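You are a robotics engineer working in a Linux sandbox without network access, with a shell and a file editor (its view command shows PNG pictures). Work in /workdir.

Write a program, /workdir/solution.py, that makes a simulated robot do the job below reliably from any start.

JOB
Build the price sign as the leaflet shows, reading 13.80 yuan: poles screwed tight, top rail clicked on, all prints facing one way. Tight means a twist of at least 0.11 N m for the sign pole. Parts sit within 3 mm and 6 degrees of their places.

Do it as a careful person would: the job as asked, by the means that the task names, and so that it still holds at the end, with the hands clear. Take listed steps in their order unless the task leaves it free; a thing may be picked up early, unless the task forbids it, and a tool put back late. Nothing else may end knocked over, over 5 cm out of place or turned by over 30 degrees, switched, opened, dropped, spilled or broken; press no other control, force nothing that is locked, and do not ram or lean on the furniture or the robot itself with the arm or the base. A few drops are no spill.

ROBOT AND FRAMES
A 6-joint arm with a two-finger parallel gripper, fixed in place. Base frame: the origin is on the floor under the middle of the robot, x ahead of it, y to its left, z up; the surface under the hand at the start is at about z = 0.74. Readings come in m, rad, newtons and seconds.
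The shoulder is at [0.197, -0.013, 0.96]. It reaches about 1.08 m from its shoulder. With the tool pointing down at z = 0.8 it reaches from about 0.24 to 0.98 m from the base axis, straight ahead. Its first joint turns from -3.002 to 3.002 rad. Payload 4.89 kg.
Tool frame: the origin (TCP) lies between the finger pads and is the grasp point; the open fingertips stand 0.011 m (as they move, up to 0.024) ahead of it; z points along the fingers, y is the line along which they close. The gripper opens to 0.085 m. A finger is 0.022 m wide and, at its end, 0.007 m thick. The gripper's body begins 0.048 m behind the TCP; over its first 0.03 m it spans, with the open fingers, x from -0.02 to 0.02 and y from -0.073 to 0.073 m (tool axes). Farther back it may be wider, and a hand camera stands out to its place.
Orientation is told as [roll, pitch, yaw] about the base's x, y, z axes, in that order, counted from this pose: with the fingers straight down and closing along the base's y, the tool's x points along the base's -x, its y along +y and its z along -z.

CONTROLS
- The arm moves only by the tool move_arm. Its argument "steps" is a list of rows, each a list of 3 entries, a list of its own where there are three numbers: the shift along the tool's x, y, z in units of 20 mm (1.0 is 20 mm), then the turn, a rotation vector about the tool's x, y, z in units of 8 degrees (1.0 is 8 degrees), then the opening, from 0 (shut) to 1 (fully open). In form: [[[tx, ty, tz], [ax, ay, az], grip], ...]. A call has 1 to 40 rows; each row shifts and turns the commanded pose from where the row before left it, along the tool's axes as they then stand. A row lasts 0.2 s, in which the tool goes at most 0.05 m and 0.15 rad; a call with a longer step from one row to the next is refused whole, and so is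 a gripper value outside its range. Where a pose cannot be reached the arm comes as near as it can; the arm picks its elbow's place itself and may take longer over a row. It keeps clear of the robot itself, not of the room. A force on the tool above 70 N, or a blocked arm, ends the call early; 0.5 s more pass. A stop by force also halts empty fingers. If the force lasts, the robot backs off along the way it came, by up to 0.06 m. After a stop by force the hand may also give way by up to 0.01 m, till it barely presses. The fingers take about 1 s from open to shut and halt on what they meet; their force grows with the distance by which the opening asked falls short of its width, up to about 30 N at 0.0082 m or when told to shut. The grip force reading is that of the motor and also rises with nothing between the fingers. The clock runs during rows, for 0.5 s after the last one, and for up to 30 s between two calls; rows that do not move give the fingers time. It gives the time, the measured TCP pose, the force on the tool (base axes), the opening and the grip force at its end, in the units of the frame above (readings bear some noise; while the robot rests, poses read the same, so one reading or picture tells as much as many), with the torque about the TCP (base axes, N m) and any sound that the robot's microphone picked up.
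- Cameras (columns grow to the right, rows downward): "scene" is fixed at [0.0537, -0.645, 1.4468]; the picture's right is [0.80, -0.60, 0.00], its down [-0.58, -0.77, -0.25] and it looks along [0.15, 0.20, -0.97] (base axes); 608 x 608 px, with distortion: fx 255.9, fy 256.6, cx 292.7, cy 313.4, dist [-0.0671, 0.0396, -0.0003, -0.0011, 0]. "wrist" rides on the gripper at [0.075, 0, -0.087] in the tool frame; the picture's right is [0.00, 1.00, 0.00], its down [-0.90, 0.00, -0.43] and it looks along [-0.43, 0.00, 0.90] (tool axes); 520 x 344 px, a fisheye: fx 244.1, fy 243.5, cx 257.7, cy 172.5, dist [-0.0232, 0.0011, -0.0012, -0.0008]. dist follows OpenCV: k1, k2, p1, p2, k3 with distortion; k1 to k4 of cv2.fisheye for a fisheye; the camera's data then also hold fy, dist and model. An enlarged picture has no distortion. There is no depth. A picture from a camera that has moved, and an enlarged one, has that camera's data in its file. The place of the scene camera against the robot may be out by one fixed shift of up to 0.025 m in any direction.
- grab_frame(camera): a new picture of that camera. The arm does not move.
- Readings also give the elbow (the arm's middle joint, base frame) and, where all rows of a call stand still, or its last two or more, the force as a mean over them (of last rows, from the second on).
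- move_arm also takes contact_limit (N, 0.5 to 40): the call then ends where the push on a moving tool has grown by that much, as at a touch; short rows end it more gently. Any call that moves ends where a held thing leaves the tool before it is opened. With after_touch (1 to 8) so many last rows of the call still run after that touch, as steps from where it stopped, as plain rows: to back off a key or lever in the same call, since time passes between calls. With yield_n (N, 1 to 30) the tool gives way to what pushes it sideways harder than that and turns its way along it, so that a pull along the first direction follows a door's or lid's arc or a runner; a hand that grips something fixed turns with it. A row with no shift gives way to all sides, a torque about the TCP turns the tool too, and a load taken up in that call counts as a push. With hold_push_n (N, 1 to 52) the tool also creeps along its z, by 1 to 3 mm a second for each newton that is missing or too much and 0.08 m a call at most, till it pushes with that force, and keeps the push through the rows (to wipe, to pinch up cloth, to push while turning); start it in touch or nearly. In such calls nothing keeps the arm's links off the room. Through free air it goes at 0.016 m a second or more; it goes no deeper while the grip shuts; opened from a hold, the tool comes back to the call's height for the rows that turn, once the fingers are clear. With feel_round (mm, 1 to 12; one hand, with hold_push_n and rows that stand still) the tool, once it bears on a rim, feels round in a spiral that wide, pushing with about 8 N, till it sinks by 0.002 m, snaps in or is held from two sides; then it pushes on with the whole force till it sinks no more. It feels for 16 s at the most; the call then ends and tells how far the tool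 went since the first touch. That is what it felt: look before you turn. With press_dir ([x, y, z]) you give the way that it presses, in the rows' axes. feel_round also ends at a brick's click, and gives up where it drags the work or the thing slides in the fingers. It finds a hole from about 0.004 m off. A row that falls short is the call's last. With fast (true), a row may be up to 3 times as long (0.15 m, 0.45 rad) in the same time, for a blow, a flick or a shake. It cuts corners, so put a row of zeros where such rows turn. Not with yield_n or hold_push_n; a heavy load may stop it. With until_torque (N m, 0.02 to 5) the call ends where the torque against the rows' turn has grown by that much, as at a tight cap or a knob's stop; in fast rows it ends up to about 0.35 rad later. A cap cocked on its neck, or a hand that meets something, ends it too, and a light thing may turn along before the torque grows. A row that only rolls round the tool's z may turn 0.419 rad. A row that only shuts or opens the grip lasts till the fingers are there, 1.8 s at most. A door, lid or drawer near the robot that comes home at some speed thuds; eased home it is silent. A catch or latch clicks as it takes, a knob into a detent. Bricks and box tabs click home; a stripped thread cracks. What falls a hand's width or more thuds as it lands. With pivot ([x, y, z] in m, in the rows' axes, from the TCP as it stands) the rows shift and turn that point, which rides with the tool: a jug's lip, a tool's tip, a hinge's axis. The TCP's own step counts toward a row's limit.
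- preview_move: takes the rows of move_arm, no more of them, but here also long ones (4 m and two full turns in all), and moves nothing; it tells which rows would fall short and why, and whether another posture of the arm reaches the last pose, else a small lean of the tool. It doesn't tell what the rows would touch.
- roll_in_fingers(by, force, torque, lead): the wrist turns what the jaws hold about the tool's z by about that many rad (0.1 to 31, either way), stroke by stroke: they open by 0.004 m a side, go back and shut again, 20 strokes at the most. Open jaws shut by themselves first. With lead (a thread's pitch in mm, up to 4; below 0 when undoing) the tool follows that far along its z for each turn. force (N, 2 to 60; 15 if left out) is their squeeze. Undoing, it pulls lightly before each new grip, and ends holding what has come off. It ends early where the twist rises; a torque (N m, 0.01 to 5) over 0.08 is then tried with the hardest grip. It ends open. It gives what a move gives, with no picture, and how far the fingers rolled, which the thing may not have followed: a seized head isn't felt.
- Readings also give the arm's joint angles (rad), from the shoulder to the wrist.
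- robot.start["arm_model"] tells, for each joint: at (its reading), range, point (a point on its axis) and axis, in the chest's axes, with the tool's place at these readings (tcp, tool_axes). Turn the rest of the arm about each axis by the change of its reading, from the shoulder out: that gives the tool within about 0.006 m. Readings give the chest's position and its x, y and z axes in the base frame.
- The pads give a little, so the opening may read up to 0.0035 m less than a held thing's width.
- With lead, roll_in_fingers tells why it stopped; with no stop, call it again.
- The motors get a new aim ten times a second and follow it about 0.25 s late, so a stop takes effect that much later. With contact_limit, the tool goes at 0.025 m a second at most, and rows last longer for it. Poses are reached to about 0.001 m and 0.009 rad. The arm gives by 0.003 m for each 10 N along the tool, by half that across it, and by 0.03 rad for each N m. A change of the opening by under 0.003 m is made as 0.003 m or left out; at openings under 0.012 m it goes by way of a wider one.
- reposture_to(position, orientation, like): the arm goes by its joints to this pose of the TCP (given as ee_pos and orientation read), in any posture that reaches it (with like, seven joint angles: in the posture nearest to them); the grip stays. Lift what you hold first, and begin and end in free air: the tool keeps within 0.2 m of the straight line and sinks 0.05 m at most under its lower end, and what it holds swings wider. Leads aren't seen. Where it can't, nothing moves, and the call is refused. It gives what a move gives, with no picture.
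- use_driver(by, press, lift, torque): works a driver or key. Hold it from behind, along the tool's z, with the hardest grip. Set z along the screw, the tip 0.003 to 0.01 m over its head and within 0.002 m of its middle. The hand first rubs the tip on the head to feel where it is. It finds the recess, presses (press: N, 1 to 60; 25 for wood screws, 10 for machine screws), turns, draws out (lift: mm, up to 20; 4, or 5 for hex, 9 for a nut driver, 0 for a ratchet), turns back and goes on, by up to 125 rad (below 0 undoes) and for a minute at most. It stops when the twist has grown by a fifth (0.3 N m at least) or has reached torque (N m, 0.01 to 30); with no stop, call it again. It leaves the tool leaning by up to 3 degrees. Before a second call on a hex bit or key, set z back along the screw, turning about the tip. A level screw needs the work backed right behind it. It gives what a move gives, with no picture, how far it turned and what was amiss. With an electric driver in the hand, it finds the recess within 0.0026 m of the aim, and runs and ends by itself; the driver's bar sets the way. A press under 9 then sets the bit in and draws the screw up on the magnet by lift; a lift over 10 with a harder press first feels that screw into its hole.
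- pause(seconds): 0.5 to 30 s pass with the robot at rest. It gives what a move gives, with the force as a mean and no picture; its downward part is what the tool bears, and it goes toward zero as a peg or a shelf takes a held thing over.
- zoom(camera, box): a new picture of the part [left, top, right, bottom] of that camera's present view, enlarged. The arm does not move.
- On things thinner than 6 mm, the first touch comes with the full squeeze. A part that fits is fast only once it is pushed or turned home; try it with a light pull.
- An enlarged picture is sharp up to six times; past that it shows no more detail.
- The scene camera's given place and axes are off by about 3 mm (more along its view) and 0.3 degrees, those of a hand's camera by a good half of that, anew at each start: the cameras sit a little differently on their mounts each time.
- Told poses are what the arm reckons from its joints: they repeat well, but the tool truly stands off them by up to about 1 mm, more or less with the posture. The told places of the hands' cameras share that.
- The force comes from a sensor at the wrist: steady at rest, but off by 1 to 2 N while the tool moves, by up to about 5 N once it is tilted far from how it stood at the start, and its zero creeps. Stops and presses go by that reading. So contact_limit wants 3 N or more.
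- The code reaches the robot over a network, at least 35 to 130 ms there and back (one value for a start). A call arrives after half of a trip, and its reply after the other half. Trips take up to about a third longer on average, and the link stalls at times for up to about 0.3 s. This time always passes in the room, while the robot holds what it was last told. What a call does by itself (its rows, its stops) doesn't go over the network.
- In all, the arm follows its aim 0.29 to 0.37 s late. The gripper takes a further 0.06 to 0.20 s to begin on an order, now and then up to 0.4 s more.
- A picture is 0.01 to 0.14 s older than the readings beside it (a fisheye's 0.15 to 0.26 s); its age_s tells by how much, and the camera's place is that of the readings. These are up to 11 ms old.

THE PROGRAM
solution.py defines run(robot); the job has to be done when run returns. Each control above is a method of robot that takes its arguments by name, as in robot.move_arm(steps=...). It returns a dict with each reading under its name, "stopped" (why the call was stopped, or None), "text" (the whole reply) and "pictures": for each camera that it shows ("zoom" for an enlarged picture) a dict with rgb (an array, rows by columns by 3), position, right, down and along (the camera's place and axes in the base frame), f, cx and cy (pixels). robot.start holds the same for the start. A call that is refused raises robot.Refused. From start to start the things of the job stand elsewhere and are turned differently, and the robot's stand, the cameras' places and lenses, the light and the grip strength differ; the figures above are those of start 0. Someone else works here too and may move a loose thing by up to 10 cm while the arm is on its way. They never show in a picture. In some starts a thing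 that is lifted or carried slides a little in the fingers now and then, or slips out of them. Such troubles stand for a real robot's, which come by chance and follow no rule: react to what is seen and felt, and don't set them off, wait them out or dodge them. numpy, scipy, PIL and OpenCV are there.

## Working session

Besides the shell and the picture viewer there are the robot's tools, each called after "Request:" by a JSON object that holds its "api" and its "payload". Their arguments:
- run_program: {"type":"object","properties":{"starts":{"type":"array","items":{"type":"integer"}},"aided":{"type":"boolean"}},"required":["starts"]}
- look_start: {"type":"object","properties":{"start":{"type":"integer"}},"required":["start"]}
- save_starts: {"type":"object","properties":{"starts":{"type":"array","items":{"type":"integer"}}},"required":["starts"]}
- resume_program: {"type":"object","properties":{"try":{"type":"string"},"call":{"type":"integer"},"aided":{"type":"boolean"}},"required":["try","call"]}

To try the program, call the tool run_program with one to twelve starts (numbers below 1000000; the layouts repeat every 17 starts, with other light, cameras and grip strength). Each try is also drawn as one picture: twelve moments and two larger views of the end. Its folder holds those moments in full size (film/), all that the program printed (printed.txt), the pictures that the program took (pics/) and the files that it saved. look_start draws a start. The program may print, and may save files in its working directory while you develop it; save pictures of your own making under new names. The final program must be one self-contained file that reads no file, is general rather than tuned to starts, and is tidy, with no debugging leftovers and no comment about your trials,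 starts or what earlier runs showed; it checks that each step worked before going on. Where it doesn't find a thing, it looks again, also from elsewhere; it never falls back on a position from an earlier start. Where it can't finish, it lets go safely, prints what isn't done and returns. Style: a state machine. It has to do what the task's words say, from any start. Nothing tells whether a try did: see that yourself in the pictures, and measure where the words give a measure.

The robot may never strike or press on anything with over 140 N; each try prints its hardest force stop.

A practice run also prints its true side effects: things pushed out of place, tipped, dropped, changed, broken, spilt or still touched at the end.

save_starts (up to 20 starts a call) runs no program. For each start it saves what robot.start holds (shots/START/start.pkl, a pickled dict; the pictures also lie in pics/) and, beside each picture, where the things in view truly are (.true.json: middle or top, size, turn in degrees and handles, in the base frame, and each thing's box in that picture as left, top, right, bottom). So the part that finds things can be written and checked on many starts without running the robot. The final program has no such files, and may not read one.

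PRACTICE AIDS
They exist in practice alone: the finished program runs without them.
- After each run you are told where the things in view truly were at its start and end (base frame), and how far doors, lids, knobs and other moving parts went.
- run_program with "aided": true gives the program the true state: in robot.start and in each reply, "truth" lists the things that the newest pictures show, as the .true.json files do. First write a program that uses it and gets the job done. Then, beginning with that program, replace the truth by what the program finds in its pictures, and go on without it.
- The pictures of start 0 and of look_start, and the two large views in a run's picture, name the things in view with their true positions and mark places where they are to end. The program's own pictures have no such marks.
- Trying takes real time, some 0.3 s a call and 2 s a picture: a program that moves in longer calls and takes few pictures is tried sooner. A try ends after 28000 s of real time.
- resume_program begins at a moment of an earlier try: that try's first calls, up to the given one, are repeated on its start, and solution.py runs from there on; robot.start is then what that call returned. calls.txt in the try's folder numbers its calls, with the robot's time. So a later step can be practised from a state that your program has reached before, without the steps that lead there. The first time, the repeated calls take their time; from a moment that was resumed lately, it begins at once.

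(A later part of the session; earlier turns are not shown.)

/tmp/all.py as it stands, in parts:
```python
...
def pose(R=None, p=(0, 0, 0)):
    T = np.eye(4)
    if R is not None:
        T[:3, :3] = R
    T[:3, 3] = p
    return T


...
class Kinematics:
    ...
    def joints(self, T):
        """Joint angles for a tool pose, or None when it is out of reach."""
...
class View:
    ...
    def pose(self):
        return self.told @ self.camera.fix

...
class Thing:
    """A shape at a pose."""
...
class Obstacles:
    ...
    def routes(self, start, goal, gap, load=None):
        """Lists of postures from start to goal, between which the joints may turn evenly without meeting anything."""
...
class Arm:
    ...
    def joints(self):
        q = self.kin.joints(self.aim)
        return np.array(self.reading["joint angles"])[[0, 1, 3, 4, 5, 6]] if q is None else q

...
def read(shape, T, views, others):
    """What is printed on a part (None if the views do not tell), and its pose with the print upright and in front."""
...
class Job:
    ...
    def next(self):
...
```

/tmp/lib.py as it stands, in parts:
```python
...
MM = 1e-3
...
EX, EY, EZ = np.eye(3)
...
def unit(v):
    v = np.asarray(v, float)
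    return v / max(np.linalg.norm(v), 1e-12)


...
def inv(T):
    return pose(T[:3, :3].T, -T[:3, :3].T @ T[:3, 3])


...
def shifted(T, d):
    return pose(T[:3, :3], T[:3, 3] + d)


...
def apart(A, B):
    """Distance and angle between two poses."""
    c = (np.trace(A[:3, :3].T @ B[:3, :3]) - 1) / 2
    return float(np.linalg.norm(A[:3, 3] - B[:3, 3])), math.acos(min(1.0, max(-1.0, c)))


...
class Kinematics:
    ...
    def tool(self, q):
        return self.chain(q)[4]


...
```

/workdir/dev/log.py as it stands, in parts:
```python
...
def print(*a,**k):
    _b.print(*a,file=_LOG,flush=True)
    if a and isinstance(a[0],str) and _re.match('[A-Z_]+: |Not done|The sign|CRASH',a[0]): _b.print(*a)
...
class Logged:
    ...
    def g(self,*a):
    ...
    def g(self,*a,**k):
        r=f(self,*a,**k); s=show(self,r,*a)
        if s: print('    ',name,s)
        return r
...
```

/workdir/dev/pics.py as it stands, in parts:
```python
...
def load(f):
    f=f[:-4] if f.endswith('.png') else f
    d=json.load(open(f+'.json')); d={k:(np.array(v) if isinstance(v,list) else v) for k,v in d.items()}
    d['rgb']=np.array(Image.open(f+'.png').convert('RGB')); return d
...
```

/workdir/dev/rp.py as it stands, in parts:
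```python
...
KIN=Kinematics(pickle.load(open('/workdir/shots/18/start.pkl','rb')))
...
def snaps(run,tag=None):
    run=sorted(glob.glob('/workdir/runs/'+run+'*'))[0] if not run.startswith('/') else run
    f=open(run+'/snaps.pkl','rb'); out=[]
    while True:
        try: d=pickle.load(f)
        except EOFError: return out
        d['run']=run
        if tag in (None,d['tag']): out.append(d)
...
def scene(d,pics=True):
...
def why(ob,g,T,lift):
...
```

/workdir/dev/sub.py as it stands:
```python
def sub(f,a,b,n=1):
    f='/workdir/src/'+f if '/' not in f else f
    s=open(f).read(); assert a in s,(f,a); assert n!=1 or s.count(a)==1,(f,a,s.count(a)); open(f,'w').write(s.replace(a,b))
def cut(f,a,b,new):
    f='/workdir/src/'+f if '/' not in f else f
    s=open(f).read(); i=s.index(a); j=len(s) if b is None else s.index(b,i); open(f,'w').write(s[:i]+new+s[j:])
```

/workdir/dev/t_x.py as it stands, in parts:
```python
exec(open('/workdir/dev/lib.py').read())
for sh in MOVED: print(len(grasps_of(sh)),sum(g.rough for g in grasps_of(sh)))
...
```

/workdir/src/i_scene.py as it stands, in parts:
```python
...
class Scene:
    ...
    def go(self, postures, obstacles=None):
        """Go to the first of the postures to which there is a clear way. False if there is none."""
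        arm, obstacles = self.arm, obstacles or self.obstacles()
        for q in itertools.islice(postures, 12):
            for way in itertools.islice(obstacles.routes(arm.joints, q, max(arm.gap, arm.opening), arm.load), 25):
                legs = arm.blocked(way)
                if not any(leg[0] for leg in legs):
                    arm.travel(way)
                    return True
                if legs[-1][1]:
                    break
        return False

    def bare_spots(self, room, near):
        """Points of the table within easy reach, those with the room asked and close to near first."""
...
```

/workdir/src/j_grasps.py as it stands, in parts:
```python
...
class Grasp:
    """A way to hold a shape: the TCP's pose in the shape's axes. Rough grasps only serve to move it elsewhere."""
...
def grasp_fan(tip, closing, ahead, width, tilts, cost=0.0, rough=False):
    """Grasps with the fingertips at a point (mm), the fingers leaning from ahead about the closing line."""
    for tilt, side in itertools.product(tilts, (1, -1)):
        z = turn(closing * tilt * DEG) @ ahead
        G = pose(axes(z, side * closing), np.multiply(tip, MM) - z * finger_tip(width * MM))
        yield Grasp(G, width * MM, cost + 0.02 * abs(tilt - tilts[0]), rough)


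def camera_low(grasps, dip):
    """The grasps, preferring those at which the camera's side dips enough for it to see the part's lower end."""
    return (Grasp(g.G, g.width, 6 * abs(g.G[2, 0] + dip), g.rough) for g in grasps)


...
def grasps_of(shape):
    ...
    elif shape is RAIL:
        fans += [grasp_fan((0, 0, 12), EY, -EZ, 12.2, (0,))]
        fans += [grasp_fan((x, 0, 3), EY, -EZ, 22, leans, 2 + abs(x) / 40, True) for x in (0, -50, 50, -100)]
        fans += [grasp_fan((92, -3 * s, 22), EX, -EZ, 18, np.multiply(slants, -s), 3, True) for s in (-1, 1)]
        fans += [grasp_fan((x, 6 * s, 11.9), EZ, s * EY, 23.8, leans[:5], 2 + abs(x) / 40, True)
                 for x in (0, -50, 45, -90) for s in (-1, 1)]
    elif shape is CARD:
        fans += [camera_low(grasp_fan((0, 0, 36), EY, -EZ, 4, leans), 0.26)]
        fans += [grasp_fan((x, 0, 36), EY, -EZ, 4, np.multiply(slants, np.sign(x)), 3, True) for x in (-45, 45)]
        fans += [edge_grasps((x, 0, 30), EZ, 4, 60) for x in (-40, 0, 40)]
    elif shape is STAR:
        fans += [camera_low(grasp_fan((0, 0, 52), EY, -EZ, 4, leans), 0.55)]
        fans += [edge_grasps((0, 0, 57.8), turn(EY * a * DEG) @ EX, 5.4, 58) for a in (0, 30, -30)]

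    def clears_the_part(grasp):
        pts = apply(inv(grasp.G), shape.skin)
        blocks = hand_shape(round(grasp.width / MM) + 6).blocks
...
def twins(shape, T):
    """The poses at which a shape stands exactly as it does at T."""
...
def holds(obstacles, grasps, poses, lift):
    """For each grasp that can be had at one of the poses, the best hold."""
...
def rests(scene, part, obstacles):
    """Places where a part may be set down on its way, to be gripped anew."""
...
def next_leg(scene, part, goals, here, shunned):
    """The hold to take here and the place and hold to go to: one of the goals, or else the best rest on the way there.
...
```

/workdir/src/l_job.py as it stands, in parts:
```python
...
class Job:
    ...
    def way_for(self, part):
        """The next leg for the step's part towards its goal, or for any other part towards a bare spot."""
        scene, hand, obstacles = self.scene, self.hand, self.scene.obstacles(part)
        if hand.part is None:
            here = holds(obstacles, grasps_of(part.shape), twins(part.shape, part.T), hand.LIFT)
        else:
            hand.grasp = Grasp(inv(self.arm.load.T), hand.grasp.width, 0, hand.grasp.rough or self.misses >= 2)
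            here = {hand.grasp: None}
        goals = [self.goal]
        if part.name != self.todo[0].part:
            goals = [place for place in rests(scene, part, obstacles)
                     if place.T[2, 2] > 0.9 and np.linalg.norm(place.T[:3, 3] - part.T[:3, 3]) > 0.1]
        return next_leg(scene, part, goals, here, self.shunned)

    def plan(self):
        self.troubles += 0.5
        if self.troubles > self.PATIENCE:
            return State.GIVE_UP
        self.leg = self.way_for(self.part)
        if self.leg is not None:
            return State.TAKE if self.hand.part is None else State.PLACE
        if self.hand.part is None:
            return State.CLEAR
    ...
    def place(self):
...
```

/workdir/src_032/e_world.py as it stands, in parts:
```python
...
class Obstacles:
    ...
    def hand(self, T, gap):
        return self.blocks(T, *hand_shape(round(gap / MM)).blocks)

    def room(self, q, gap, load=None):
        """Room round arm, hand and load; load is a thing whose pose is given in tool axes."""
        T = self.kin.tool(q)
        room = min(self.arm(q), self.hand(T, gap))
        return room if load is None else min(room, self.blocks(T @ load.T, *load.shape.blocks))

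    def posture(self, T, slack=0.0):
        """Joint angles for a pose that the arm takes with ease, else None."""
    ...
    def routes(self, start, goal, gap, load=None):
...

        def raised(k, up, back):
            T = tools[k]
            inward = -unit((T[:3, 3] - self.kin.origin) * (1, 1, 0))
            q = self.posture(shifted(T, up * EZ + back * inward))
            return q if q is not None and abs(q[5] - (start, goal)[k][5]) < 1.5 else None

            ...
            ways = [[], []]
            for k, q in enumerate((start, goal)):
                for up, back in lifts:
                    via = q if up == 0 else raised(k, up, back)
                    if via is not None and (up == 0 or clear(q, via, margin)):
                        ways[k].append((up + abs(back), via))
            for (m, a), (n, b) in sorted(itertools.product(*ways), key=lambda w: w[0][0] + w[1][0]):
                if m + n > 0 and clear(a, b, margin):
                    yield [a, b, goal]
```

```bash
cd /workdir; cp -r src src_033; cat > /tmp/p1.py <<'EOF'
import sys; sys.path.insert(0,'/workdir/dev')
from sub import *
sub('j_grasps.py','''def camera_low(grasps, dip):
    """The grasps, preferring those at which the camera's side dips enough for it to see the part's lower end."""
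    return (Grasp(g.G, g.width, 6 * abs(g.G[2, 0] + dip), g.rough) for g in grasps)''','''def camera_low(grasps, dip, cost=0.0):
    """The grasps, preferring those at which the camera's side dips enough for it to see the part's lower end."""
    return (Grasp(g.G, g.width, cost + 6 * abs(g.G[2, 0] + dip), g.rough) for g in grasps)''')
sub('j_grasps.py','''        fans += [grasp_fan((x, 0, 36), EY, -EZ, 4, np.multiply(slants, np.sign(x)), 3, True) for x in (-45, 45)]''',
'''        fans += [camera_low(grasp_fan((x, 0, 36), EY, -EZ, 4, np.multiply(slants, np.sign(x))), 0.55, 3) for x in (-45, 45)]''')
sub('l_job.py','''        if hand.part is None:
            here = holds(obstacles, grasps_of(part.shape), twins(part.shape, part.T), hand.LIFT)
        else:
            hand.grasp = Grasp(inv(self.arm.load.T), hand.grasp.width, 0, hand.grasp.rough or self.misses >= 2)
            here = {hand.grasp: None}
        goals = [self.goal]
        if part.name != self.todo[0].part:
            goals = [place for place in rests(scene, part, obstacles)
                     if place.T[2, 2] > 0.9 and np.linalg.norm(place.T[:3, 3] - part.T[:3, 3]) > 0.1]
        return next_leg(scene, part, goals, here, self.shunned)
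''','''        goals = [self.goal]
        if part.name != self.todo[0].part:
            goals = [place for place in rests(scene, part, obstacles)
                     if place.T[2, 2] > 0.9 and np.linalg.norm(place.T[:3, 3] - part.T[:3, 3]) > 0.1]
        if hand.part is None:
            here = holds(obstacles, grasps_of(part.shape), twins(part.shape, part.T), hand.LIFT)
            return next_leg(scene, part, goals, here, self.shunned)
        for rough in sorted({hand.grasp.rough, hand.grasp.rough or self.misses >= 2}, reverse=True):
            hand.grasp = Grasp(inv(self.arm.load.T), hand.grasp.width, 0, rough)
            leg = next_leg(scene, part, goals, {hand.grasp: None}, self.shunned)
            if leg is not None:
                return leg
        return None
''')
sub('i_scene.py','''        """Go to the first of the postures to which there is a clear way. False if there is none."""
        arm, obstacles = self.arm, obstacles or self.obstacles()
        for q in itertools.islice(postures, 12):
''','''        """Go to the first of the postures to which there is a clear way. False if there is none."""
        arm, obstacles, barred = self.arm, obstacles or self.obstacles(), []
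        fresh = (q for q in postures if all(np.abs(q - other)[:4].max() > 0.03 * len(barred) for other in barred))
        for q in itertools.islice(fresh, 20):
''')
sub('i_scene.py','''                if legs[-1][1]:
                    break
        return False
''','''                if legs[-1][1]:
                    break
            barred.append(q)
        return False
''')
cut('e_world.py','        def raised(k, up, back):','                    yield [a, b, goal]','''        def raised(k, up, back, aside):
            T = tools[k]
            inward = -unit((T[:3, 3] - self.kin.origin) * (1, 1, 0))
            q = self.posture(shifted(T, up * EZ + back * inward + aside * np.cross(EZ, inward)))
            return q if q is not None and abs(q[5] - (start, goal)[k][5]) < 1.5 else None

        def clear(a, b, margin, slope):
            d, angle = apart(self.kin.tool(a), self.kin.tool(b))
            n = int(max(d / 0.02, np.abs(b - a).max() / 0.12) * (1 if slope > 0.1 else 2)) + 1
            for i in sorted(range(1, n + 1), key=lambda i: -(i & -i)):
                q = a + (b - a) * i / n
                T = self.kin.tool(q)
                need = margin
                for k in (0, 1):
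                    d, angle = apart(T, tools[k])
                    need = min(need, ends[k] - max(MM, 0.3 * ends[k] * (slope < 0.1)) + slope * (d + 0.1 * angle))
                if self.room(q, gap, load) < need:
                    return False
            return True

        lifts = [(0, 0, 0), (0.04, 0, 0), (0.04, 0.04, 0), (0.09, 0, 0), (0.09, 0.06, 0), (0.04, -0.12, 0), (0.15, 0.05, 0),
                 (0.15, 0.14, 0), (0.09, -0.22, 0), (0.22, 0.12, 0), (0.22, 0.25, 0), (0.3, 0.3, 0)]
        odd = np.random.default_rng(0).uniform((0.02, -0.2, -0.18), (0.3, 0.3, 0.18), (24, 3)).tolist()
        for margin, slope, shifts in ((0.03, 0.2, lifts), (0.012, 0.2, lifts), (0.009, 0.04, lifts + odd)):
            if clear(start, goal, margin, slope):
                yield [goal]
            ways = [[], []]
            for k, q in enumerate((start, goal)):
                for shift in shifts:
                    via = raised(k, *shift) if any(shift) else q
                    if via is not None and (via is q or clear(q, via, margin, slope)):
                        ways[k].append((np.abs(shift).sum(), via))
            for (m, a), (n, b) in sorted(itertools.product(*ways), key=lambda w: w[0][0] + w[1][0]):
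                if m + n > 0 and clear(a, b, margin, slope):
''')
EOF
cat dev/sub.py; python3 /tmp/p1.py; tail -45 src/e_world.py; cat dev/lib.py; cat dev/t_x.py
```

```text
def sub(f,a,b,n=1):
    f='/workdir/src/'+f if '/' not in f else f
    s=open(f).read(); assert a in s,(f,a); assert n!=1 or s.count(a)==1,(f,a,s.count(a)); open(f,'w').write(s.replace(a,b))
def cut(f,a,b,new):
    f='/workdir/src/'+f if '/' not in f else f
    s=open(f).read(); i=s.index(a); j=len(s) if b is None else s.index(b,i); open(f,'w').write(s[:i]+new+s[j:])
        qs = [self.posture(between(A, B, i / n), slack) for i in range(n + 1)]
        if any(q is None for q in qs) or np.abs(np.diff(qs, axis=0)).max() > 0.8:
            return None
        return qs

    def routes(self, start, goal, gap, load=None):
        """Lists of postures from start to goal, between which the joints may turn evenly without meeting anything."""
        ends = [self.room(q, gap, load) for q in (start, goal)]
        tools = [self.kin.tool(q) for q in (start, goal)]

        def raised(k, up, back, aside):
            T = tools[k]
            inward = -unit((T[:3, 3] - self.kin.origin) * (1, 1, 0))
            q = self.posture(shifted(T, up * EZ + back * inward + aside * np.cross(EZ, inward)))
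            return q if q is not None and abs(q[5] - (start, goal)[k][5]) < 1.5 else None

        def clear(a, b, margin, slope):
            d, angle = apart(self.kin.tool(a), self.kin.tool(b))
            n = int(max(d / 0.02, np.abs(b - a).max() / 0.12) * (1 if slope > 0.1 else 2)) + 1
            for i in sorted(range(1, n + 1), key=lambda i: -(i & -i)):
                q = a + (b - a) * i / n
                T = self.kin.tool(q)
                need = margin
                for k in (0, 1):
                    d, angle = apart(T, tools[k])
                    need = min(need, ends[k] - max(MM, 0.3 * ends[k] * (slope < 0.1)) + slope * (d + 0.1 * angle))
                if self.room(q, gap, load) < need:
                    return False
            return True

        lifts = [(0, 0, 0), (0.04, 0, 0), (0.04, 0.04, 0), (0.09, 0, 0), (0.09, 0.06, 0), (0.04, -0.12, 0), (0.15, 0.05, 0),
                 (0.15, 0.14, 0), (0.09, -0.22, 0), (0.22, 0.12, 0), (0.22, 0.25, 0), (0.3, 0.3, 0)]
        odd = np.random.default_rng(0).uniform((0.02, -0.2, -0.18), (0.3, 0.3, 0.18), (24, 3)).tolist()
        for margin, slope, shifts in ((0.03, 0.2, lifts), (0.012, 0.2, lifts), (0.009, 0.04, lifts + odd)):
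            if clear(start, goal, margin, slope):
                yield [goal]
            ways = [[], []]
            for k, q in enumerate((start, goal)):
                for shift in shifts:
                    via = raised(k, *shift) if any(shift) else q
                    if via is not None and (via is q or clear(q, via, margin, slope)):
                        ways[k].append((np.abs(shift).sum(), via))
            for (m, a), (n, b) in sorted(itertools.product(*ways), key=lambda w: w[0][0] + w[1][0]):
                if m + n > 0 and clear(a, b, margin, slope):
                    yield [a, b, goal]
import pickle,glob,time,sys,json
from PIL import Image
exec(compile(''.join(open(f).read() for f in sorted(glob.glob('/workdir/src/[a-z]_*.py')))+open('/workdir/dev/truth.py').read(),'/tmp/all.py','exec'))
open('/tmp/all.py','w').write(''.join(open(f).read() for f in sorted(glob.glob('/workdir/src/[a-z]_*.py'))))
np.set_printoptions(precision=2,suppress=True,linewidth=200)
def mkview(rgb,told,focal,centre,cam):
    return View(dict(rgb=rgb,right=told[:3,0],down=told[:3,1],along=told[:3,2],position=told[:3,3],f=focal[0],fy=focal[1],cx=centre[0],cy=centre[1]),cam)
def loadpic(f):
    f=f[:-4] if f.endswith('.png') else f
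    d=json.load(open(f+'.json')); d={k:(np.array(v) if isinstance(v,list) else v) for k,v in d.items()}
    d['rgb']=np.array(Image.open(f+'.png').convert('RGB')); return d
def draw_fit(fit,k,gain=1.0,up=1):
    v=fit.views[k]; m=fit.matches[k]
    im=cv2.resize(np.clip(v.rgb*float(gain),0,255).astype(np.uint8),None,fx=up,fy=up,interpolation=cv2.INTER_CUBIC)
    if len(m[0]):
        r,_,_,sc=residuals(v,fit.T,m); uv=v.project(apply(fit.T,m[0]))
        for p,w,e,s,kd in zip(uv,m[3],r,sc,m[4]):
            c=((0,255,0) if kd==0 else (0,255,255)) if (w>0 and abs(e)<0.45*MM+0.8/s) else (255,0,255)
            cv2.circle(im,tuple(np.round(((p+0.5)*up-0.5)*16).astype(int)),16,c,-1,cv2.LINE_AA,4)
    return im
def draw_thing(im,v,th,c=(0,255,0)):
    e=Edges(th,v)
    for p in v.project(apply(th.T,e.local)): cv2.circle(im,tuple(np.round(p*16).astype(int)),14,c,-1,cv2.LINE_AA,4)
    return im
def grid(ims,cols,size,f='/workdir/pics/m.png',labels=None):
    ims=[cv2.resize(i,(size,int(i.shape[0]*size/i.shape[1])),interpolation=cv2.INTER_AREA) for i in ims]
    H=max(i.shape[0] for i in ims); W=np.zeros((H*((len(ims)+cols-1)//cols),cols*size,3),np.uint8)
    for k,i in enumerate(ims):
        if labels: cv2.putText(i,str(labels[k]),(3,14),0,0.45,(255,255,0),1,cv2.LINE_AA)
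        W[k//cols*H:k//cols*H+i.shape[0],k%cols*size:(k%cols+1)*size]=i
    Image.fromarray(W).save(f)
class Data:
    def __init__(s,run):
        s.run=run; s.tr,vs,s.inside,fv,close=pickle.load(open(run+'/log.pkl','rb')); s.cam=Camera()
        s.views=[unpack(d,s.cam) for d in vs]; s.table=Table(s.views,s.inside)
        s.fv=[unpack(d,s.cam) for d in fv]; s.close={k:[unpack(d,s.cam) for d in v] for k,v in close.items()}
        s.things={k:truth_thing(t) for k,t in s.tr.items()}
RUNS=sorted(glob.glob('/workdir/runs/02[01]_*'))
def scene_of(r):
    d=Data(r); calibrate(d.fv); sc=Scene.__new__(Scene); sc.table=d.table; shp=dict(INVENTORY); shp.update({'tile':TILE,'name card':CARD,'starburst':STAR})
    sc.parts=[Part(n,shp[n],T) for n,T in pickle.load(open(r+'/found.pkl','rb'))]; return d,sc
exec(open('/workdir/dev/lib.py').read())
for sh in MOVED: print(len(grasps_of(sh)),sum(g.rough for g in grasps_of(sh)))
# lying plates: finger clearance
d,sc=scene_of(RUNS[0]); kin=Kinematics(pickle.load(open('/workdir/shots/18/start.pkl','rb')))
class A: pass
sc.arm=A(); sc.arm.kin=kin
base=sc.named('base'); goalF=base.T@at(0,0,82)
for sh,name,off,e in ((TILE,'tile',(0,0,82+15.6),40),(CARD,'name card',(-21.7,0,82+86),13),(STAR,'starburst',(92,0,82+86),20),(RAIL,'top rail',(0,0,82+75.6),8),(FRAME,'frame',(0,0,82),14)):
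    part=sc.named(name); keep=part.T
    if sh in (TILE,CARD,STAR):
        h=sc.named('tile holder' if sh is TILE else 'card holder'); part.home=Place(h,inv(h.T)@part.T,12,6)
    spot=sc.bare_spots(0.15,part.middle)[0]
    for yaw in range(0,360,60):
        T=pose(turn(EZ*yaw*DEG)@turn(EX*(96 if sh is FRAME else 90)*DEG),spot)@pose(p=-sh.middle); part.T=shifted(T,-lowest(sh,T)*EZ); goal=Place(base,at(*off),e,5); out=[]; t0=time.time()
        try:
            for _ in range(3):
                here=holds(sc.obstacles(part),grasps_of(sh),twins(sh,part.T),0.045)
                a,p,b=next_leg(sc,part,[goal],here,collections.Counter()); part.T=b.T
                out.append('%d:%s/%.0f'%(len(here),'goal' if p is goal else p.carrier.name if p.carrier else 'table',math.acos(np.clip(b.T[2,2],-1,1))/DEG))
                if p is goal: break
        except Trouble as ex: out.append('FAIL %d'%len(here))
        print(name,yaw,out,'%.1fs'%(time.time()-t0),flush=True)
    part.T=keep
```

```bash
cd /workdir; python3 - <<'EOF'
import sys; sys.path.insert(0,'/workdir/dev')
from sub import *
sub('e_world.py','key=lambda w: w[0][0] + w[1][0]):','key=lambda w: w[0][0] + w[1][0])[:400]:')
EOF
for s in 32 16 18; do dev/lg 033_start$s 160 | grep -n -E "^[A-Z_]+: " | head -20; done; cat dev/t_z.py
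```

```text
82:INJECT: drop set the frame on the poles 13 36
84:PLACE: the part slipped out of the fingers
98:PLACE: there is no clear way to where the hand should go
101:RECOVER: the base cannot be looked at
104:RECOVER: the base cannot be looked at
107:RECOVER: the base cannot be looked at
110:RECOVER: the base cannot be looked at
113:RECOVER: the base cannot be looked at
116:RECOVER: the base cannot be looked at
119:RECOVER: the base cannot be looked at
122:RECOVER: the base cannot be looked at
125:RECOVER: the base cannot be looked at
20:INJECT: drop screw on the first pole 6 29
22:PLACE: the part slipped out of the fingers
49:TAKE: the part slipped out of the fingers
86:INJECT: drop screw on the second pole 13 39
87:PLACE: the part slipped out of the fingers
124:INJECT: drop set the frame on the poles 4 20
126:PLACE: the part slipped out of the fingers
220:INJECT: drop put in the 1 tile 0 15
221:PLACE: the part slipped out of the fingers
258:INJECT: drop put in the 3 tile 13 24
260:PLACE: the part slipped out of the fingers
277:PLACE: there is no clear way to where the hand should go
381:INJECT: drop put in the 0 tile 6 23
383:PLACE: the part slipped out of the fingers
419:INJECT: drop click on the top rail 4 18
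420:PLACE: the part slipped out of the fingers
457:INJECT: drop put in the name card 13 17
459:PLACE: the part slipped out of the fingers
528:INJECT: drop put in the starburst 2 18
529:PLACE: the part slipped out of the fingers
21:INJECT: drop screw on the first pole 6 19
22:PLACE: the part slipped out of the fingers
63:INJECT: drop screw on the second pole 6 28
64:PLACE: the part slipped out of the fingers
119:INJECT: drop set the frame on the poles 5 37
120:PLACE: the part slipped out of the fingers
185:INJECT: drop put in the 1 tile 3 16
186:PLACE: the part slipped out of the fingers
366:INJECT: drop put in the name card 6 21
368:PLACE: the part slipped out of the fingers
399:TAKE: there is no clear way to where the hand should go
409:TAKE: there is no clear way to where the hand should go
419:TAKE: there is no clear way to where the hand should go
429:TAKE: there is no clear way to where the hand should go
439:TAKE: there is no clear way to where the hand should go
449:TAKE: there is no clear way to where the hand should go
459:TAKE: there is no clear way to where the hand should go
exec(open('/workdir/dev/rp.py').read())
for run in sys.argv[1:]:
    r=glob.glob('/workdir/runs/'+run+'*')[0]; T={int(l.split()[0]):float(l.split()[1]) for l in open(r+'/calls.txt') if l.split()[0].isdigit()}
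    print(run,[l.strip()[:40] for l in open(r+'/log.txt') if 'INJECT' in l and 'pole' in l]); seen={}; 
    for d in snaps(run):
        for call,tool,gap,load,truth in d['views']:
            if not load: seen[call]=[(t['centre'][:2],t['yaw']) for t in truth if 'pole' in t['name'] and t['tilt']>45 and t['centre'][2]>0.7]
    last=None; out=[]
    for c in sorted(seen):
        if seen[c] and seen[c]!=last: out.append('%.0fs %s'%(T[c],' '.join('(%.0f,%.0f|%.0f)'%(p[0]*1000,p[1]*1000,y) for p,y in seen[c]))); last=seen[c]
    print('  ','; '.join(out[:26]))
```

```bash
cd /workdir; cat > dev/t_z.py <<'EOF'
exec(open('/workdir/dev/rp.py').read())
for run,names in (('033_start32',('frame',)),('033_start18',('name card',)),('033_start16',('tile',)),('033_start24',('name card',)),('033_start29',('name card',)),('033_start22',('name card',))):
    ds=[d for d in snaps(run,'plan') if d['parts'][d['part']][0] in names]
    for d in (ds[-2:] if 'start16' not in run else ds[2:7]):
        sc=scene(d,False); p=sc.part; t0=time.time(); ob=sc.obstacles(p)
        if sc.arm.load: g=Grasp(inv(sc.arm.load.T),d['gap'],0,False); here={g:None}
        else: here=holds(ob,grasps_of(p.shape),twins(p.shape,p.T),0.045)
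        leg=next_leg(sc,p,[sc.goal],here,collections.Counter())
        if leg is None: print(run,d['call'],'no leg',len(here)); continue
        a,pl,b=leg; out='%s %d leg->%s %.1fs'%(run,d['call'],'goal' if pl is sc.goal else pl.carrier.name if pl.carrier else 'table',time.time()-t0); t0=time.time()
        ob=sc.obstacles(); q0=KIN.joints(d['aim'])
        if a:
            q1=ob.posture(a.T@a.grasp.G@pose(p=-0.045*EZ)); r=next(ob.routes(q0,q1,a.opening),None); out+=' take %s %.1fs'%(r and len(r),time.time()-t0)
            q0=ob.posture(shifted(a.T@a.grasp.G,0.045*EZ)); t0=time.time()
        ob=sc.obstacles(p); load=Thing(p.shape,inv(b.grasp.G)); q1=ob.posture(shifted(b.T@b.grasp.G,(pl.entry+0.03)*EZ))
        r=next(ob.routes(q0,q1,b.grasp.width,load),None); print(out,'place',r and len(r),'%.1fs'%(time.time()-t0),flush=True)
EOF
python3 dev/t_z.py
```

```text
033_start32 238 leg->table 10.9s take 3 0.2s place 3 1.6s
033_start32 267 leg->goal 0.1s place 3 0.2s
033_start18 945 leg->table 8.1s take 1 1.0s place 3 2.0s
033_start18 962 leg->table 7.8s take 1 1.0s place 3 2.0s
033_start16 576 leg->goal 1.1s take 3 0.2s place 3 0.3s
033_start16 611 leg->goal 1.3s take 1 0.0s place 3 0.2s
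033_start16 661 leg->table 14.4s take 1 0.2s place 3 3.0s
033_start16 681 leg->table 14.9s place 3 0.3s
033_start16 767 leg->table 11.5s take 3 0.2s place 3 0.2s
033_start24 1488 no leg 15
033_start24 1505 no leg 15
033_start29 1227 leg->card holder 4.8s take 1 0.0s place 3 0.2s
033_start29 1244 leg->card holder 7.5s take 1 0.0s place 3 0.2s
033_start22 1070 no leg 12
033_start22 1087 no leg 2
```

```bash
cd /workdir; dev/lg 033_start18 200 | sed -n 385,402p; sed -n 940,965p runs/033_start18*/calls.txt | cut -c1-260; dev/lg 033_start24 200 | grep -n -E "^[A-Z_]+: |== (plan|drag|clear)| plan " | tail -32
```

```text
 fit 118 settle CARD OK 0.99 0.93 285 [0.6 1.7 0.2] [ 2.1 -0.1 0.3] ERR [-0.4 0.6 -0.8] tilt 88/90
 read name 
== plan call 843 t 1589
== clear call 843 t 1589
== drag call 843 t 1589
 [848] mv{8, cl4} [0.6139, 0.6853, 0.7677]; F[0.8, 1.1, 0.9]; gap 0.0; TOUCH 8
 [849] mv{25, push6} [0.5946, 0.7336, 0.7676]; F[1.1, -0.3, 5.2]; gap 0.0
 drag name card z=[-0. 0. -1.] way [-19.1 46.2 0. ]
== find call 852 t 1615
 fit 119 settle CARD OK 0.99 0.99 342 [-1. 1. 2.2] [ 0.9 -0.1 0.2] ERR [ 0.4 0.6 -0.6] tilt 89/90
 read name 
== plan call 860 t 1626
 plan name card rough=True w=60 open=[78, 78] goal=False carrier=None z=[0. 1. 0.] p=[-40. -18.3 30. ]
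== take call 860 t 1626
TAKE: there is no clear way to where the hand should go
== recover call 861 t 1632
 fit 120 settle STAND OK 0.84 0.86 186 [ 0.7 -0.8 1.7] [-0. -0.1 -0. ] ERR [ 0.2 -1.8 0.3] tilt 0/0
 fit 121 settle CLOSED_FRAME OK 0.93 0.83 544 [ 0. 0.2 -0.1] [-0.2 0.1 -0.1] ERR [ 0.4 -1.4 0.4] tilt 0/0
940 1785.0 s pause
941 1785.1 s zoom
942 1785.3 s preview_move
943 1790.3 s move_arm
944 1791.4 s pause
945 1791.5 s zoom
946 1797.3 s move_arm
947 1798.0 s preview_move
948 1802.2 s move_arm
949 1803.3 s pause
950 1803.4 s zoom
951 1803.5 s preview_move
952 1807.8 s move_arm
953 1808.9 s pause
954 1809.0 s zoom
955 1810.3 s preview_move
956 1815.4 s move_arm
957 1816.5 s pause
958 1816.6 s zoom
959 1816.7 s preview_move
960 1821.8 s move_arm
961 1822.9 s pause
962 1823.0 s zoom
963 1828.9 s move_arm
964 1829.7 s preview_move
965 1832.8 s move_arm
601:== drag call 1318 t 2493
608:== plan call 1335 t 2531
609:== clear call 1335 t 2531
610:== drag call 1335 t 2531
617:== plan call 1352 t 2568
618:== clear call 1352 t 2568
619:== drag call 1352 t 2568
626:== plan call 1369 t 2605
627:== clear call 1369 t 2605
628:== drag call 1369 t 2605
635:== plan call 1386 t 2642
636:== clear call 1386 t 2642
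637:== drag call 1386 t 2642
644:== plan call 1403 t 2678
645:== clear call 1403 t 2678
646:== drag call 1403 t 2678
653:== plan call 1420 t 2712
654:== clear call 1420 t 2712
655:== drag call 1420 t 2712
662:== plan call 1437 t 2748
663:== clear call 1437 t 2748
664:== drag call 1437 t 2748
671:== plan call 1454 t 2785
672:== clear call 1454 t 2785
673:== drag call 1454 t 2785
680:== plan call 1471 t 2822
681:== clear call 1471 t 2822
682:== drag call 1471 t 2822
689:== plan call 1488 t 2858
690:== clear call 1488 t 2858
691:== drag call 1488 t 2858
698:== plan call 1505 t 2895
```

```bash
cd /workdir; cat > dev/t_z.py <<'EOF'
exec(open('/workdir/dev/rp.py').read())
for run,names in (('033_start24',('name card',)),('033_start22',('name card',))):
    ds=[d for d in snaps(run,'plan') if d['parts'][d['part']][0] in names]
    for d in ds[1:2]+ds[-2:]:
        sc=scene(d,False); p=sc.part; t0=time.time(); ob=sc.obstacles(p); gs=grasps_of(p.shape)
        here=holds(ob,gs,twins(p.shape,p.T),0.045)
        nm=lambda g:'%d'%gs.index(g)
        print(run,d['call'],'card',p.middle,'z',p.T[:3,2],'y',p.T[:3,1],'here',[nm(g) for g in here])
        print(' goal',[nm(g) for g in holds(ob,[g for g in gs if not g.rough],[sc.goal.T],0.043)],sc.goal.T[:3,3],collections.Counter(why(ob,g,sc.goal.T,0.043) for g in gs if not g.rough))
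        for pl in rests(sc,p,ob):
            if pl.carrier: print('  home x',pl.T[:3,0],'z',pl.T[:3,2],pl.T[:3,3],[nm(g) for g in holds(ob,gs,[pl.T],0.042)],dict(collections.Counter(why(ob,g,pl.T,0.042) for g in gs)))
for i,g in enumerate(gs): print(i,'R' if g.rough else ' ',(g.G[:3,3]*1000).round(),g.G[:3,2],g.G[:3,0],end=' | ' if i%2==0 else '\n')
EOF
python3 dev/t_z.py | cut -c1-330
```

```text
033_start24 1148 card [0.58 0.56 0.76] z [-0.29  0.96  0.  ] y [ 0.09  0.03 -1.  ] here []
 goal ['0', '1', '2', '3', '4', '5', '6', '7', '8', '9', '12', '13', '14', '15', '16', '17', '18', '19', '20', '21', '22', '23'] [0.49 0.58 0.91] Counter({'OK': 22, 'reach': 10, 'straight': 2})
  home x [ 0.98 -0.19 -0.01] z [0.01 0.   1.  ] [0.75 0.54 0.75] ['0', '1', '4', '5', '9'] {'OK': 5, 'reach': 16, 'links': 12, 'hand': 1, 'flat': 60}
  home x [-0.01 -0.   -1.  ] z [ 0.98 -0.19 -0.01] [0.72 0.55 0.83] ['46', '47', '50', '51', '66', '67', '70', '71', '86', '90', '91'] {'flat': 56, 'reach': 26, 'OK': 11, 'links': 1}
  home x [0.01 0.   1.  ] z [-0.98  0.19  0.01] [0.78 0.54 0.83] ['25', '28', '29', '32', '33', '45', '48', '49', '64', '65', '68', '69', '84', '85', '88', '89'] {'flat': 54, 'straight': 2, 'links': 10, 'OK': 16, 'reach': 12}
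  home x [-0.98  0.19  0.01] z [0.01 0.   1.  ] [0.75 0.54 0.75] ['0', '1', '2', '3', '6'] {'OK': 5, 'reach': 16, 'links': 12, 'hand': 1, 'flat': 60}
  home x [-0.01 -0.   -1.  ] z [-0.98  0.19  0.01] [0.78 0.54 0.83] ['14', '18', '19', '22', '23', '34', '35', '38', '39', '54', '55', '58', '59', '75', '78', '79'] {'flat': 54, 'straight': 2, 'links': 10, 'OK': 16, 'reach': 12}
  home x [0.01 0.   1.  ] z [ 0.98 -0.19 -0.01] [0.72 0.55 0.83] ['36', '40', '41', '56', '57', '60', '61', '76', '77', '80', '81'] {'flat': 56, 'reach': 26, 'OK': 11, 'links': 1}
033_start24 1488 card [0.52 0.43 0.74] z [-0.56  0.83  0.  ] y [-0.  0. -1.] here ['44', '46', '48', '50', '52', '64', '66', '68', '70', '72', '84', '86', '88', '90', '92']
 goal ['0', '1', '2', '3', '4', '5', '6', '7', '8', '9', '12', '13', '14', '15', '16', '17', '18', '19', '20', '21', '22', '23'] [0.49 0.58 0.91] Counter({'OK': 22, 'reach': 10, 'straight': 2})
  home x [ 0.98 -0.19 -0.01] z [0.01 0.   1.  ] [0.75 0.54 0.75] ['0', '1', '4', '5', '9'] {'OK': 5, 'reach': 16, 'links': 12, 'hand': 1, 'flat': 60}
  home x [-0.01 -0.   -1.  ] z [ 0.98 -0.19 -0.01] [0.72 0.55 0.83] ['46', '47', '50', '51', '66', '67', '70', '71', '86', '90', '91'] {'flat': 56, 'reach': 26, 'OK': 11, 'links': 1}
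  home x [0.01 0.   1.  ] z [-0.98  0.19  0.01] [0.78 0.54 0.83] ['25', '28', '29', '32', '33', '45', '48', '49', '64', '65', '68', '69', '84', '85', '88', '89'] {'flat': 54, 'straight': 2, 'links': 10, 'OK': 16, 'reach': 12}
  home x [-0.98  0.19  0.01] z [0.01 0.   1.  ] [0.75 0.54 0.75] ['0', '1', '2', '3', '6'] {'OK': 5, 'reach': 16, 'links': 12, 'hand': 1, 'flat': 60}
  home x [-0.01 -0.   -1.  ] z [-0.98  0.19  0.01] [0.78 0.54 0.83] ['14', '18', '19', '22', '23', '34', '35', '38', '39', '54', '55', '58', '59', '75', '78', '79'] {'flat': 54, 'straight': 2, 'links': 10, 'OK': 16, 'reach': 12}
  home x [0.01 0.   1.  ] z [ 0.98 -0.19 -0.01] [0.72 0.55 0.83] ['36', '40', '41', '56', '57', '60', '61', '76', '77', '80', '81'] {'flat': 56, 'reach': 26, 'OK': 11, 'links': 1}
033_start24 1505 card [0.49 0.39 0.74] z [-0.56  0.83  0.  ] y [-0.  0. -1.] here ['44', '46', '48', '50', '52', '64', '66', '68', '70', '72', '84', '86', '88', '90', '92']
 goal ['0', '1', '2', '3', '4', '5', '6', '7', '8', '9', '12', '13', '14', '15', '16', '17', '18', '19', '20', '21', '22', '23'] [0.49 0.58 0.91] Counter({'OK': 22, 'reach': 10, 'straight': 2})
  home x [ 0.98 -0.19 -0.01] z [0.01 0.   1.  ] [0.75 0.54 0.75] ['0', '1', '4', '5', '9'] {'OK': 5, 'reach': 16, 'links': 12, 'hand': 1, 'flat': 60}
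  home x [-0.01 -0.   -1.  ] z [ 0.98 -0.19 -0.01] [0.72 0.55 0.83] ['46', '47', '50', '51', '66', '67', '70', '71', '86', '90', '91'] {'flat': 56, 'reach': 26, 'OK': 11, 'links': 1}
  home x [0.01 0.   1.  ] z [-0.98  0.19  0.01] [0.78 0.54 0.83] ['25', '28', '29', '32', '33', '45', '48', '49', '64', '65', '68', '69', '84', '85', '88', '89'] {'flat': 54, 'straight': 2, 'links': 10, 'OK': 16, 'reach': 12}
  home x [-0.98  0.19  0.01] z [0.01 0.   1.  ] [0.75 0.54 0.75] ['0', '1', '2', '3', '6'] {'OK': 5, 'reach': 16, 'links': 12, 'hand': 1, 'flat': 60}
  home x [-0.01 -0.   -1.  ] z [-0.98  0.19  0.01] [0.78 0.54 0.83] ['14', '18', '19', '22', '23', '34', '35', '38', '39', '54', '55', '58', '59', '75', '78', '79'] {'flat': 54, 'straight': 2, 'links': 10, 'OK': 16, 'reach': 12}
  home x [0.01 0.   1.  ] z [ 0.98 -0.19 -0.01] [0.72 0.55 0.83] ['36', '40', '41', '56', '57', '60', '61', '76', '77', '80', '81'] {'flat': 56, 'reach': 26, 'OK': 11, 'links': 1}
033_start22 800 card [0.5  0.71 0.75] z [-0.95  0.13  0.28] y [ 0.28 -0.04  0.96] here []
 goal ['0', '1', '2', '3', '4', '5', '6', '7', '10', '11', '24', '25', '26', '27', '28', '29', '30', '31', '32', '33'] [0.44 0.62 0.91] Counter({'OK': 20, 'reach': 10, 'straight': 2, 'posture': 2})
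  home x [0.99 0.15 0.  ] z [-0.  0.  1.] [0.63 0.62 0.75] ['0', '1', '4', '5', '21'] {'OK': 5, 'straight': 2, 'reach': 14, 'links': 13, 'flat': 60}
  home x [ 0. -0. -1.] z [0.99 0.15 0.  ] [0.6  0.61 0.83] ['46', '47', '50', '51', '66', '67', '70', '71', '86', '90', '91'] {'flat': 54, 'reach': 28, 'OK': 11, 'links': 1}
  home x [-0.  0.  1.] z [-0.99 -0.15 -0.  ] [0.66 0.62 0.83] ['25', '28', '29', '32', '33', '45', '48', '49', '64', '65', '68', '69', '84', '85', '88', '89'] {'flat': 54, 'links': 12, 'OK': 16, 'reach': 12}
  home x [-0.99 -0.15 -0.  ] z [-0.  0.  1.] [0.63 0.62 0.75] ['0', '1', '2', '3', '30'] {'OK': 5, 'straight': 2, 'links': 13, 'reach': 14, 'flat': 60}
  home x [ 0. -0. -1.] z [-0.99 -0.15 -0.  ] [0.66 0.62 0.83] ['14', '18', '19', '22', '23', '34', '35', '38', '39', '54', '55', '58', '59', '75', '78', '79'] {'flat': 54, 'links': 12, 'OK': 16, 'reach': 12}
  home x [-0.  0.  1.] z [0.99 0.15 0.  ] [0.6  0.61 0.83] ['36', '40', '41', '56', '57', '60', '61', '76', '77', '80', '81'] {'flat': 54, 'reach': 28, 'OK': 11, 'links': 1}
033_start22 1070 card [0.63 0.75 0.74] z [-0.99  0.1  -0.  ] y [-0.  0.  1.] here ['36', '37', '40', '41', '56', '57', '61', '76', '77', '81', '82', '83']
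 goal ['0', '1', '2', '3', '4', '5', '6', '7', '10', '11', '24', '25', '26', '27', '28', '29', '30', '31', '32', '33'] [0.44 0.62 0.91] Counter({'OK': 20, 'reach': 10, 'straight': 2, 'posture': 2})
  home x [0.99 0.15 0.  ] z [-0.  0.  1.] [0.63 0.62 0.75] ['0', '1', '4', '5', '21'] {'OK': 5, 'straight': 2, 'reach': 14, 'links': 13, 'flat': 60}
  home x [ 0. -0. -1.] z [0.99 0.15 0.  ] [0.6  0.61 0.83] ['46', '47', '50', '51', '66', '67', '70', '71', '86', '90', '91'] {'flat': 54, 'reach': 28, 'OK': 11, 'links': 1}
  home x [-0.  0.  1.] z [-0.99 -0.15 -0.  ] [0.66 0.62 0.83] ['25', '28', '29', '32', '33', '45', '48', '49', '64', '65', '68', '69', '84', '85', '88', '89'] {'flat': 54, 'links': 12, 'OK': 16, 'reach': 12}
  home x [-0.99 -0.15 -0.  ] z [-0.  0.  1.] [0.63 0.62 0.75] ['0', '1', '2', '3', '30'] {'OK': 5, 'straight': 2, 'links': 13, 'reach': 14, 'flat': 60}
  home x [ 0. -0. -1.] z [-0.99 -0.15 -0.  ] [0.66 0.62 0.83] ['14', '18', '19', '22', '23', '34', '35', '38', '39', '54', '55', '58', '59', '75', '78', '79'] {'flat': 54, 'links': 12, 'OK': 16, 'reach': 12}
  home x [-0.  0.  1.] z [0.99 0.15 0.  ] [0.6  0.61 0.83] ['36', '40', '41', '56', '57', '60', '61', '76', '77', '80', '81'] {'flat': 54, 'reach': 28, 'OK': 11, 'links': 1}
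033_start22 1087 card [0.58 0.77 0.74] z [-0.99  0.1  -0.  ] y [-0.  0.  1.] here ['82', '83']
 goal ['0', '1', '2', '3', '4', '5', '6', '7', '10', '11', '24', '25', '26', '27', '28', '29', '30', '31', '32', '33'] [0.44 0.62 0.91] Counter({'OK': 20, 'reach': 10, 'straight': 2, 'posture': 2})
  home x [0.99 0.15 0.  ] z [-0.  0.  1.] [0.63 0.62 0.75] ['0', '1', '4', '5', '21'] {'OK': 5, 'straight': 2, 'reach': 14, 'links': 13, 'flat': 60}
  home x [ 0. -0. -1.] z [0.99 0.15 0.  ] [0.6  0.61 0.83] ['46', '47', '50', '51', '66', '67', '70', '71', '86', '90', '91'] {'flat': 54, 'reach': 28, 'OK': 11, 'links': 1}
  home x [-0.  0.  1.] z [-0.99 -0.15 -0.  ] [0.66 0.62 0.83] ['25', '28', '29', '32', '33', '45', '48', '49', '64', '65', '68', '69', '84', '85', '88', '89'] {'flat': 54, 'links': 12, 'OK': 16, 'reach': 12}
  home x [-0.99 -0.15 -0.  ] z [-0.  0.  1.] [0.63 0.62 0.75] ['0', '1', '2', '3', '30'] {'OK': 5, 'straight': 2, 'links': 13, 'reach': 14, 'flat': 60}
  home x [ 0. -0. -1.] z [-0.99 -0.15 -0.  ] [0.66 0.62 0.83] ['14', '18', '19', '22', '23', '34', '35', '38', '39', '54', '55', '58', '59', '75', '78', '79'] {'flat': 54, 'links': 12, 'OK': 16, 'reach': 12}
  home x [-0.  0.  1.] z [0.99 0.15 0.  ] [0.6  0.61 0.83] ['36', '40', '41', '56', '57', '60', '61', '76', '77', '80', '81'] {'flat': 54, 'reach': 28, 'OK': 11, 'links': 1}
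0   [ 0.  0. 60.] [ 0.  0. -1.] [-1.  0.  0.] | 1   [ 0.  0. 60.] [ 0.  0. -1.] [ 1. -0.  0.]
2   [ 6.  0. 60.] [-0.26  0.   -0.97] [-0.97  0.    0.26] | 3   [ 6.  0. 60.] [-0.26  0.   -0.97] [ 0.97  0.   -0.26]
4   [-6.  0. 60.] [ 0.26  0.   -0.97] [-0.97  0.   -0.26] | 5   [-6.  0. 60.] [ 0.26  0.   -0.97] [ 0.97 -0.    0.26]
6   [12.  0. 57.] [-0.5   0.   -0.87] [-0.87  0.    0.5 ] | 7   [12.  0. 57.] [-0.5   0.   -0.87] [ 0.87  0.   -0.5 ]
8   [-12.   0.  57.] [ 0.5   0.   -0.87] [-0.87  0.   -0.5 ] | 9   [-12.   0.  57.] [ 0.5   0.   -0.87] [ 0.87 -0.    0.5 ]
10   [17.  0. 53.] [-0.71  0.   -0.71] [-0.71  0.    0.71] | 11   [17.  0. 53.] [-0.71  0.   -0.71] [ 0.71  0.   -0.71]
12   [-17.   0.  53.] [ 0.71  0.   -0.71] [-0.71  0.   -0.71] | 13   [-17.   0.  53.] [ 0.71  0.   -0.71] [ 0.71 -0.    0.71]
14   [-62.   0.  53.] [ 0.71  0.   -0.71] [-0.71  0.   -0.71] | 15   [-62.   0.  53.] [ 0.71  0.   -0.71] [ 0.71 -0.    0.71]
16   [-59.   0.  56.] [ 0.57  0.   -0.82] [-0.82  0.   -0.57] | 17   [-59.   0.  56.] [ 0.57  0.   -0.82] [ 0.82 -0.    0.57]
18   [-65.   0.  50.] [ 0.82  0.   -0.57] [-0.57  0.   -0.82] | 19   [-65.   0.  50.] [ 0.82  0.   -0.57] [ 0.57 -0.    0.82]
20   [-55.   0.  58.] [ 0.42  0.   -0.91] [-0.91  0.   -0.42] | 21   [-55.   0.  58.] [ 0.42  0.   -0.91] [ 0.91 -0.    0.42]
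22   [-67.   0.  46.] [ 0.91  0.   -0.42] [-0.42  0.   -0.91] | 23   [-67.   0.  46.] [ 0.91  0.   -0.42] [ 0.42 -0.    0.91]
24   [62.  0. 53.] [-0.71  0.   -0.71] [-0.71  0.    0.71] | 25   [62.  0. 53.] [-0.71  0.   -0.71] [ 0.71  0.   -0.71]
26   [59.  0. 56.] [-0.57  0.   -0.82] [-0.82  0.    0.57] | 27   [59.  0. 56.] [-0.57  0.   -0.82] [ 0.82  0.   -0.57]
28   [65.  0. 50.] [-0.82  0.   -0.57] [-0.57  0.    0.82] | 29   [65.  0. 50.] [-0.82  0.   -0.57] [ 0.57  0.   -0.82]
30   [55.  0. 58.] [-0.42  0.   -0.91] [-0.91  0.    0.42] | 31   [55.  0. 58.] [-0.42  0.   -0.91] [ 0.91  0.   -0.42]
32   [67.  0. 46.] [-0.91  0.   -0.42] [-0.42  0.    0.91] | 33   [67.  0. 46.] [-0.91  0.   -0.42] [ 0.42  0.   -0.91]
34 R [-42.  19.  30.] [ 0.5  -0.87  0.  ] [ 0.87  0.5  -0.  ] | 35 R [-42.  19.  30.] [ 0.5  -0.87  0.  ] [-0.87 -0.5   0.  ]
36 R [-38.  19.  30.] [-0.5  -0.87  0.  ] [ 0.87 -0.5   0.  ] | 37 R [-38.  19.  30.] [-0.5  -0.87  0.  ] [-0.87  0.5   0.  ]
38 R [-45.  19.  30.] [ 0.67 -0.74  0.  ] [ 0.74  0.67 -0.  ] | 39 R [-45.  19.  30.] [ 0.67 -0.74  0.  ] [-0.74 -0.67  0.  ]
40 R [-35.  19.  30.] [-0.67 -0.74  0.  ] [ 0.74 -0.67  0.  ] | 41 R [-35.  19.  30.] [-0.67 -0.74  0.  ] [-0.74  0.67  0.  ]
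42 R [-40.  18.  30.] [ 0. -1.  0.] [ 1.  0. -0.] | 43 R [-40.  18.  30.] [ 0. -1.  0.] [-1.  0.  0.]
44 R [-38. -19.  30.] [-0.5   0.87  0.  ] [-0.87 -0.5   0.  ] | 45 R [-38. -19.  30.] [-0.5   0.87  0.  ] [ 0.87  0.5  -0.  ]
46 R [-42. -19.  30.] [0.5  0.87 0.  ] [-0.87  0.5   0.  ] | 47 R [-42. -19.  30.] [0.5  0.87 0.  ] [ 0.87 -0.5   0.  ]
48 R [-35. -19.  30.] [-0.67  0.74  0.  ] [-0.74 -0.67  0.  ] | 49 R [-35. -19.  30.] [-0.67  0.74  0.  ] [ 0.74  0.67 -0.  ]
50 R [-45. -19.  30.] [0.67 0.74 0.  ] [-0.74  0.67  0.  ] | 51 R [-45. -19.  30.] [0.67 0.74 0.  ] [ 0.74 -0.67  0.  ]
52 R [-40. -18.  30.] [0. 1. 0.] [-1.  0.  0.] | 53 R [-40. -18.  30.] [0. 1. 0.] [1. 0. 0.]
54 R [-2. 19. 30.] [ 0.5  -0.87  0.  ] [ 0.87  0.5  -0.  ] | 55 R [-2. 19. 30.] [ 0.5  -0.87  0.  ] [-0.87 -0.5   0.  ]
56 R [ 2. 19. 30.] [-0.5  -0.87  0.  ] [ 0.87 -0.5   0.  ] | 57 R [ 2. 19. 30.] [-0.5  -0.87  0.  ] [-0.87  0.5   0.  ]
58 R [-5. 19. 30.] [ 0.67 -0.74  0.  ] [ 0.74  0.67 -0.  ] | 59 R [-5. 19. 30.] [ 0.67 -0.74  0.  ] [-0.74 -0.67  0.  ]
60 R [ 5. 19. 30.] [-0.67 -0.74  0.  ] [ 0.74 -0.67  0.  ] | 61 R [ 5. 19. 30.] [-0.67 -0.74  0.  ] [-0.74  0.67  0.  ]
62 R [ 0. 18. 30.] [ 0. -1.  0.] [ 1.  0. -0.] | 63 R [ 0. 18. 30.] [ 0. -1.  0.] [-1.  0.  0.]
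64 R [  2. -19.  30.] [-0.5   0.87  0.  ] [-0.87 -0.5   0.  ] | 65 R [  2. -19.  30.] [-0.5   0.87  0.  ] [ 0.87  0.5  -0.  ]
66 R [ -2. -19.  30.] [0.5  0.87 0.  ] [-0.87  0.5   0.  ] | 67 R [ -2. -19.  30.] [0.5  0.87 0.  ] [ 0.87 -0.5   0.  ]
68 R [  5. -19.  30.] [-0.67  0.74  0.  ] [-0.74 -0.67  0.  ] | 69 R [  5. -19.  30.] [-0.67  0.74  0.  ] [ 0.74  0.67 -0.  ]
70 R [ -5. -19.  30.] [0.67 0.74 0.  ] [-0.74  0.67  0.  ] | 71 R [ -5. -19.  30.] [0.67 0.74 0.  ] [ 0.74 -0.67  0.  ]
72 R [  0. -18.  30.] [0. 1. 0.] [-1.  0.  0.] | 73 R [  0. -18.  30.] [0. 1. 0.] [1. 0. 0.]
74 R [38. 19. 30.] [ 0.5  -0.87  0.  ] [ 0.87  0.5  -0.  ] | 75 R [38. 19. 30.] [ 0.5  -0.87  0.  ] [-0.87 -0.5   0.  ]
76 R [42. 19. 30.] [-0.5  -0.87  0.  ] [ 0.87 -0.5   0.  ] | 77 R [42. 19. 30.] [-0.5  -0.87  0.  ] [-0.87  0.5   0.  ]
78 R [35. 19. 30.] [ 0.67 -0.74  0.  ] [ 0.74  0.67 -0.  ] | 79 R [35. 19. 30.] [ 0.67 -0.74  0.  ] [-0.74 -0.67  0.  ]
80 R [45. 19. 30.] [-0.67 -0.74  0.  ] [ 0.74 -0.67  0.  ] | 81 R [45. 19. 30.] [-0.67 -0.74  0.  ] [-0.74  0.67  0.  ]
82 R [40. 18. 30.] [ 0. -1.  0.] [ 1.  0. -0.] | 83 R [40. 18. 30.] [ 0. -1.  0.] [-1.  0.  0.]
84 R [ 42. -19.  30.] [-0.5   0.87  0.  ] [-0.87 -0.5   0.  ] | 85 R [ 42. -19.  30.] [-0.5   0.87  0.  ] [ 0.87  0.5  -0.  ]
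86 R [ 38. -19.  30.] [0.5  0.87 0.  ] [-0.87  0.5   0.  ] | 87 R [ 38. -19.  30.] [0.5  0.87 0.  ] [ 0.87 -0.5   0.  ]
88 R [ 45. -19.  30.] [-0.67  0.74  0.  ] [-0.74 -0.67  0.  ] | 89 R [ 45. -19.  30.] [-0.67  0.74  0.  ] [ 0.74  0.67 -0.  ]
90 R [ 35. -19.  30.] [0.67 0.74 0.  ] [-0.74  0.67  0.  ] | 91 R [ 35. -19.  30.] [0.67 0.74 0.  ] [ 0.74 -0.67  0.  ]
92 R [ 40. -18.  30.] [0. 1. 0.] [-1.  0.  0.] | 93 R [ 40. -18.  30.] [0. 1. 0.] [1. 0. 0.]
```

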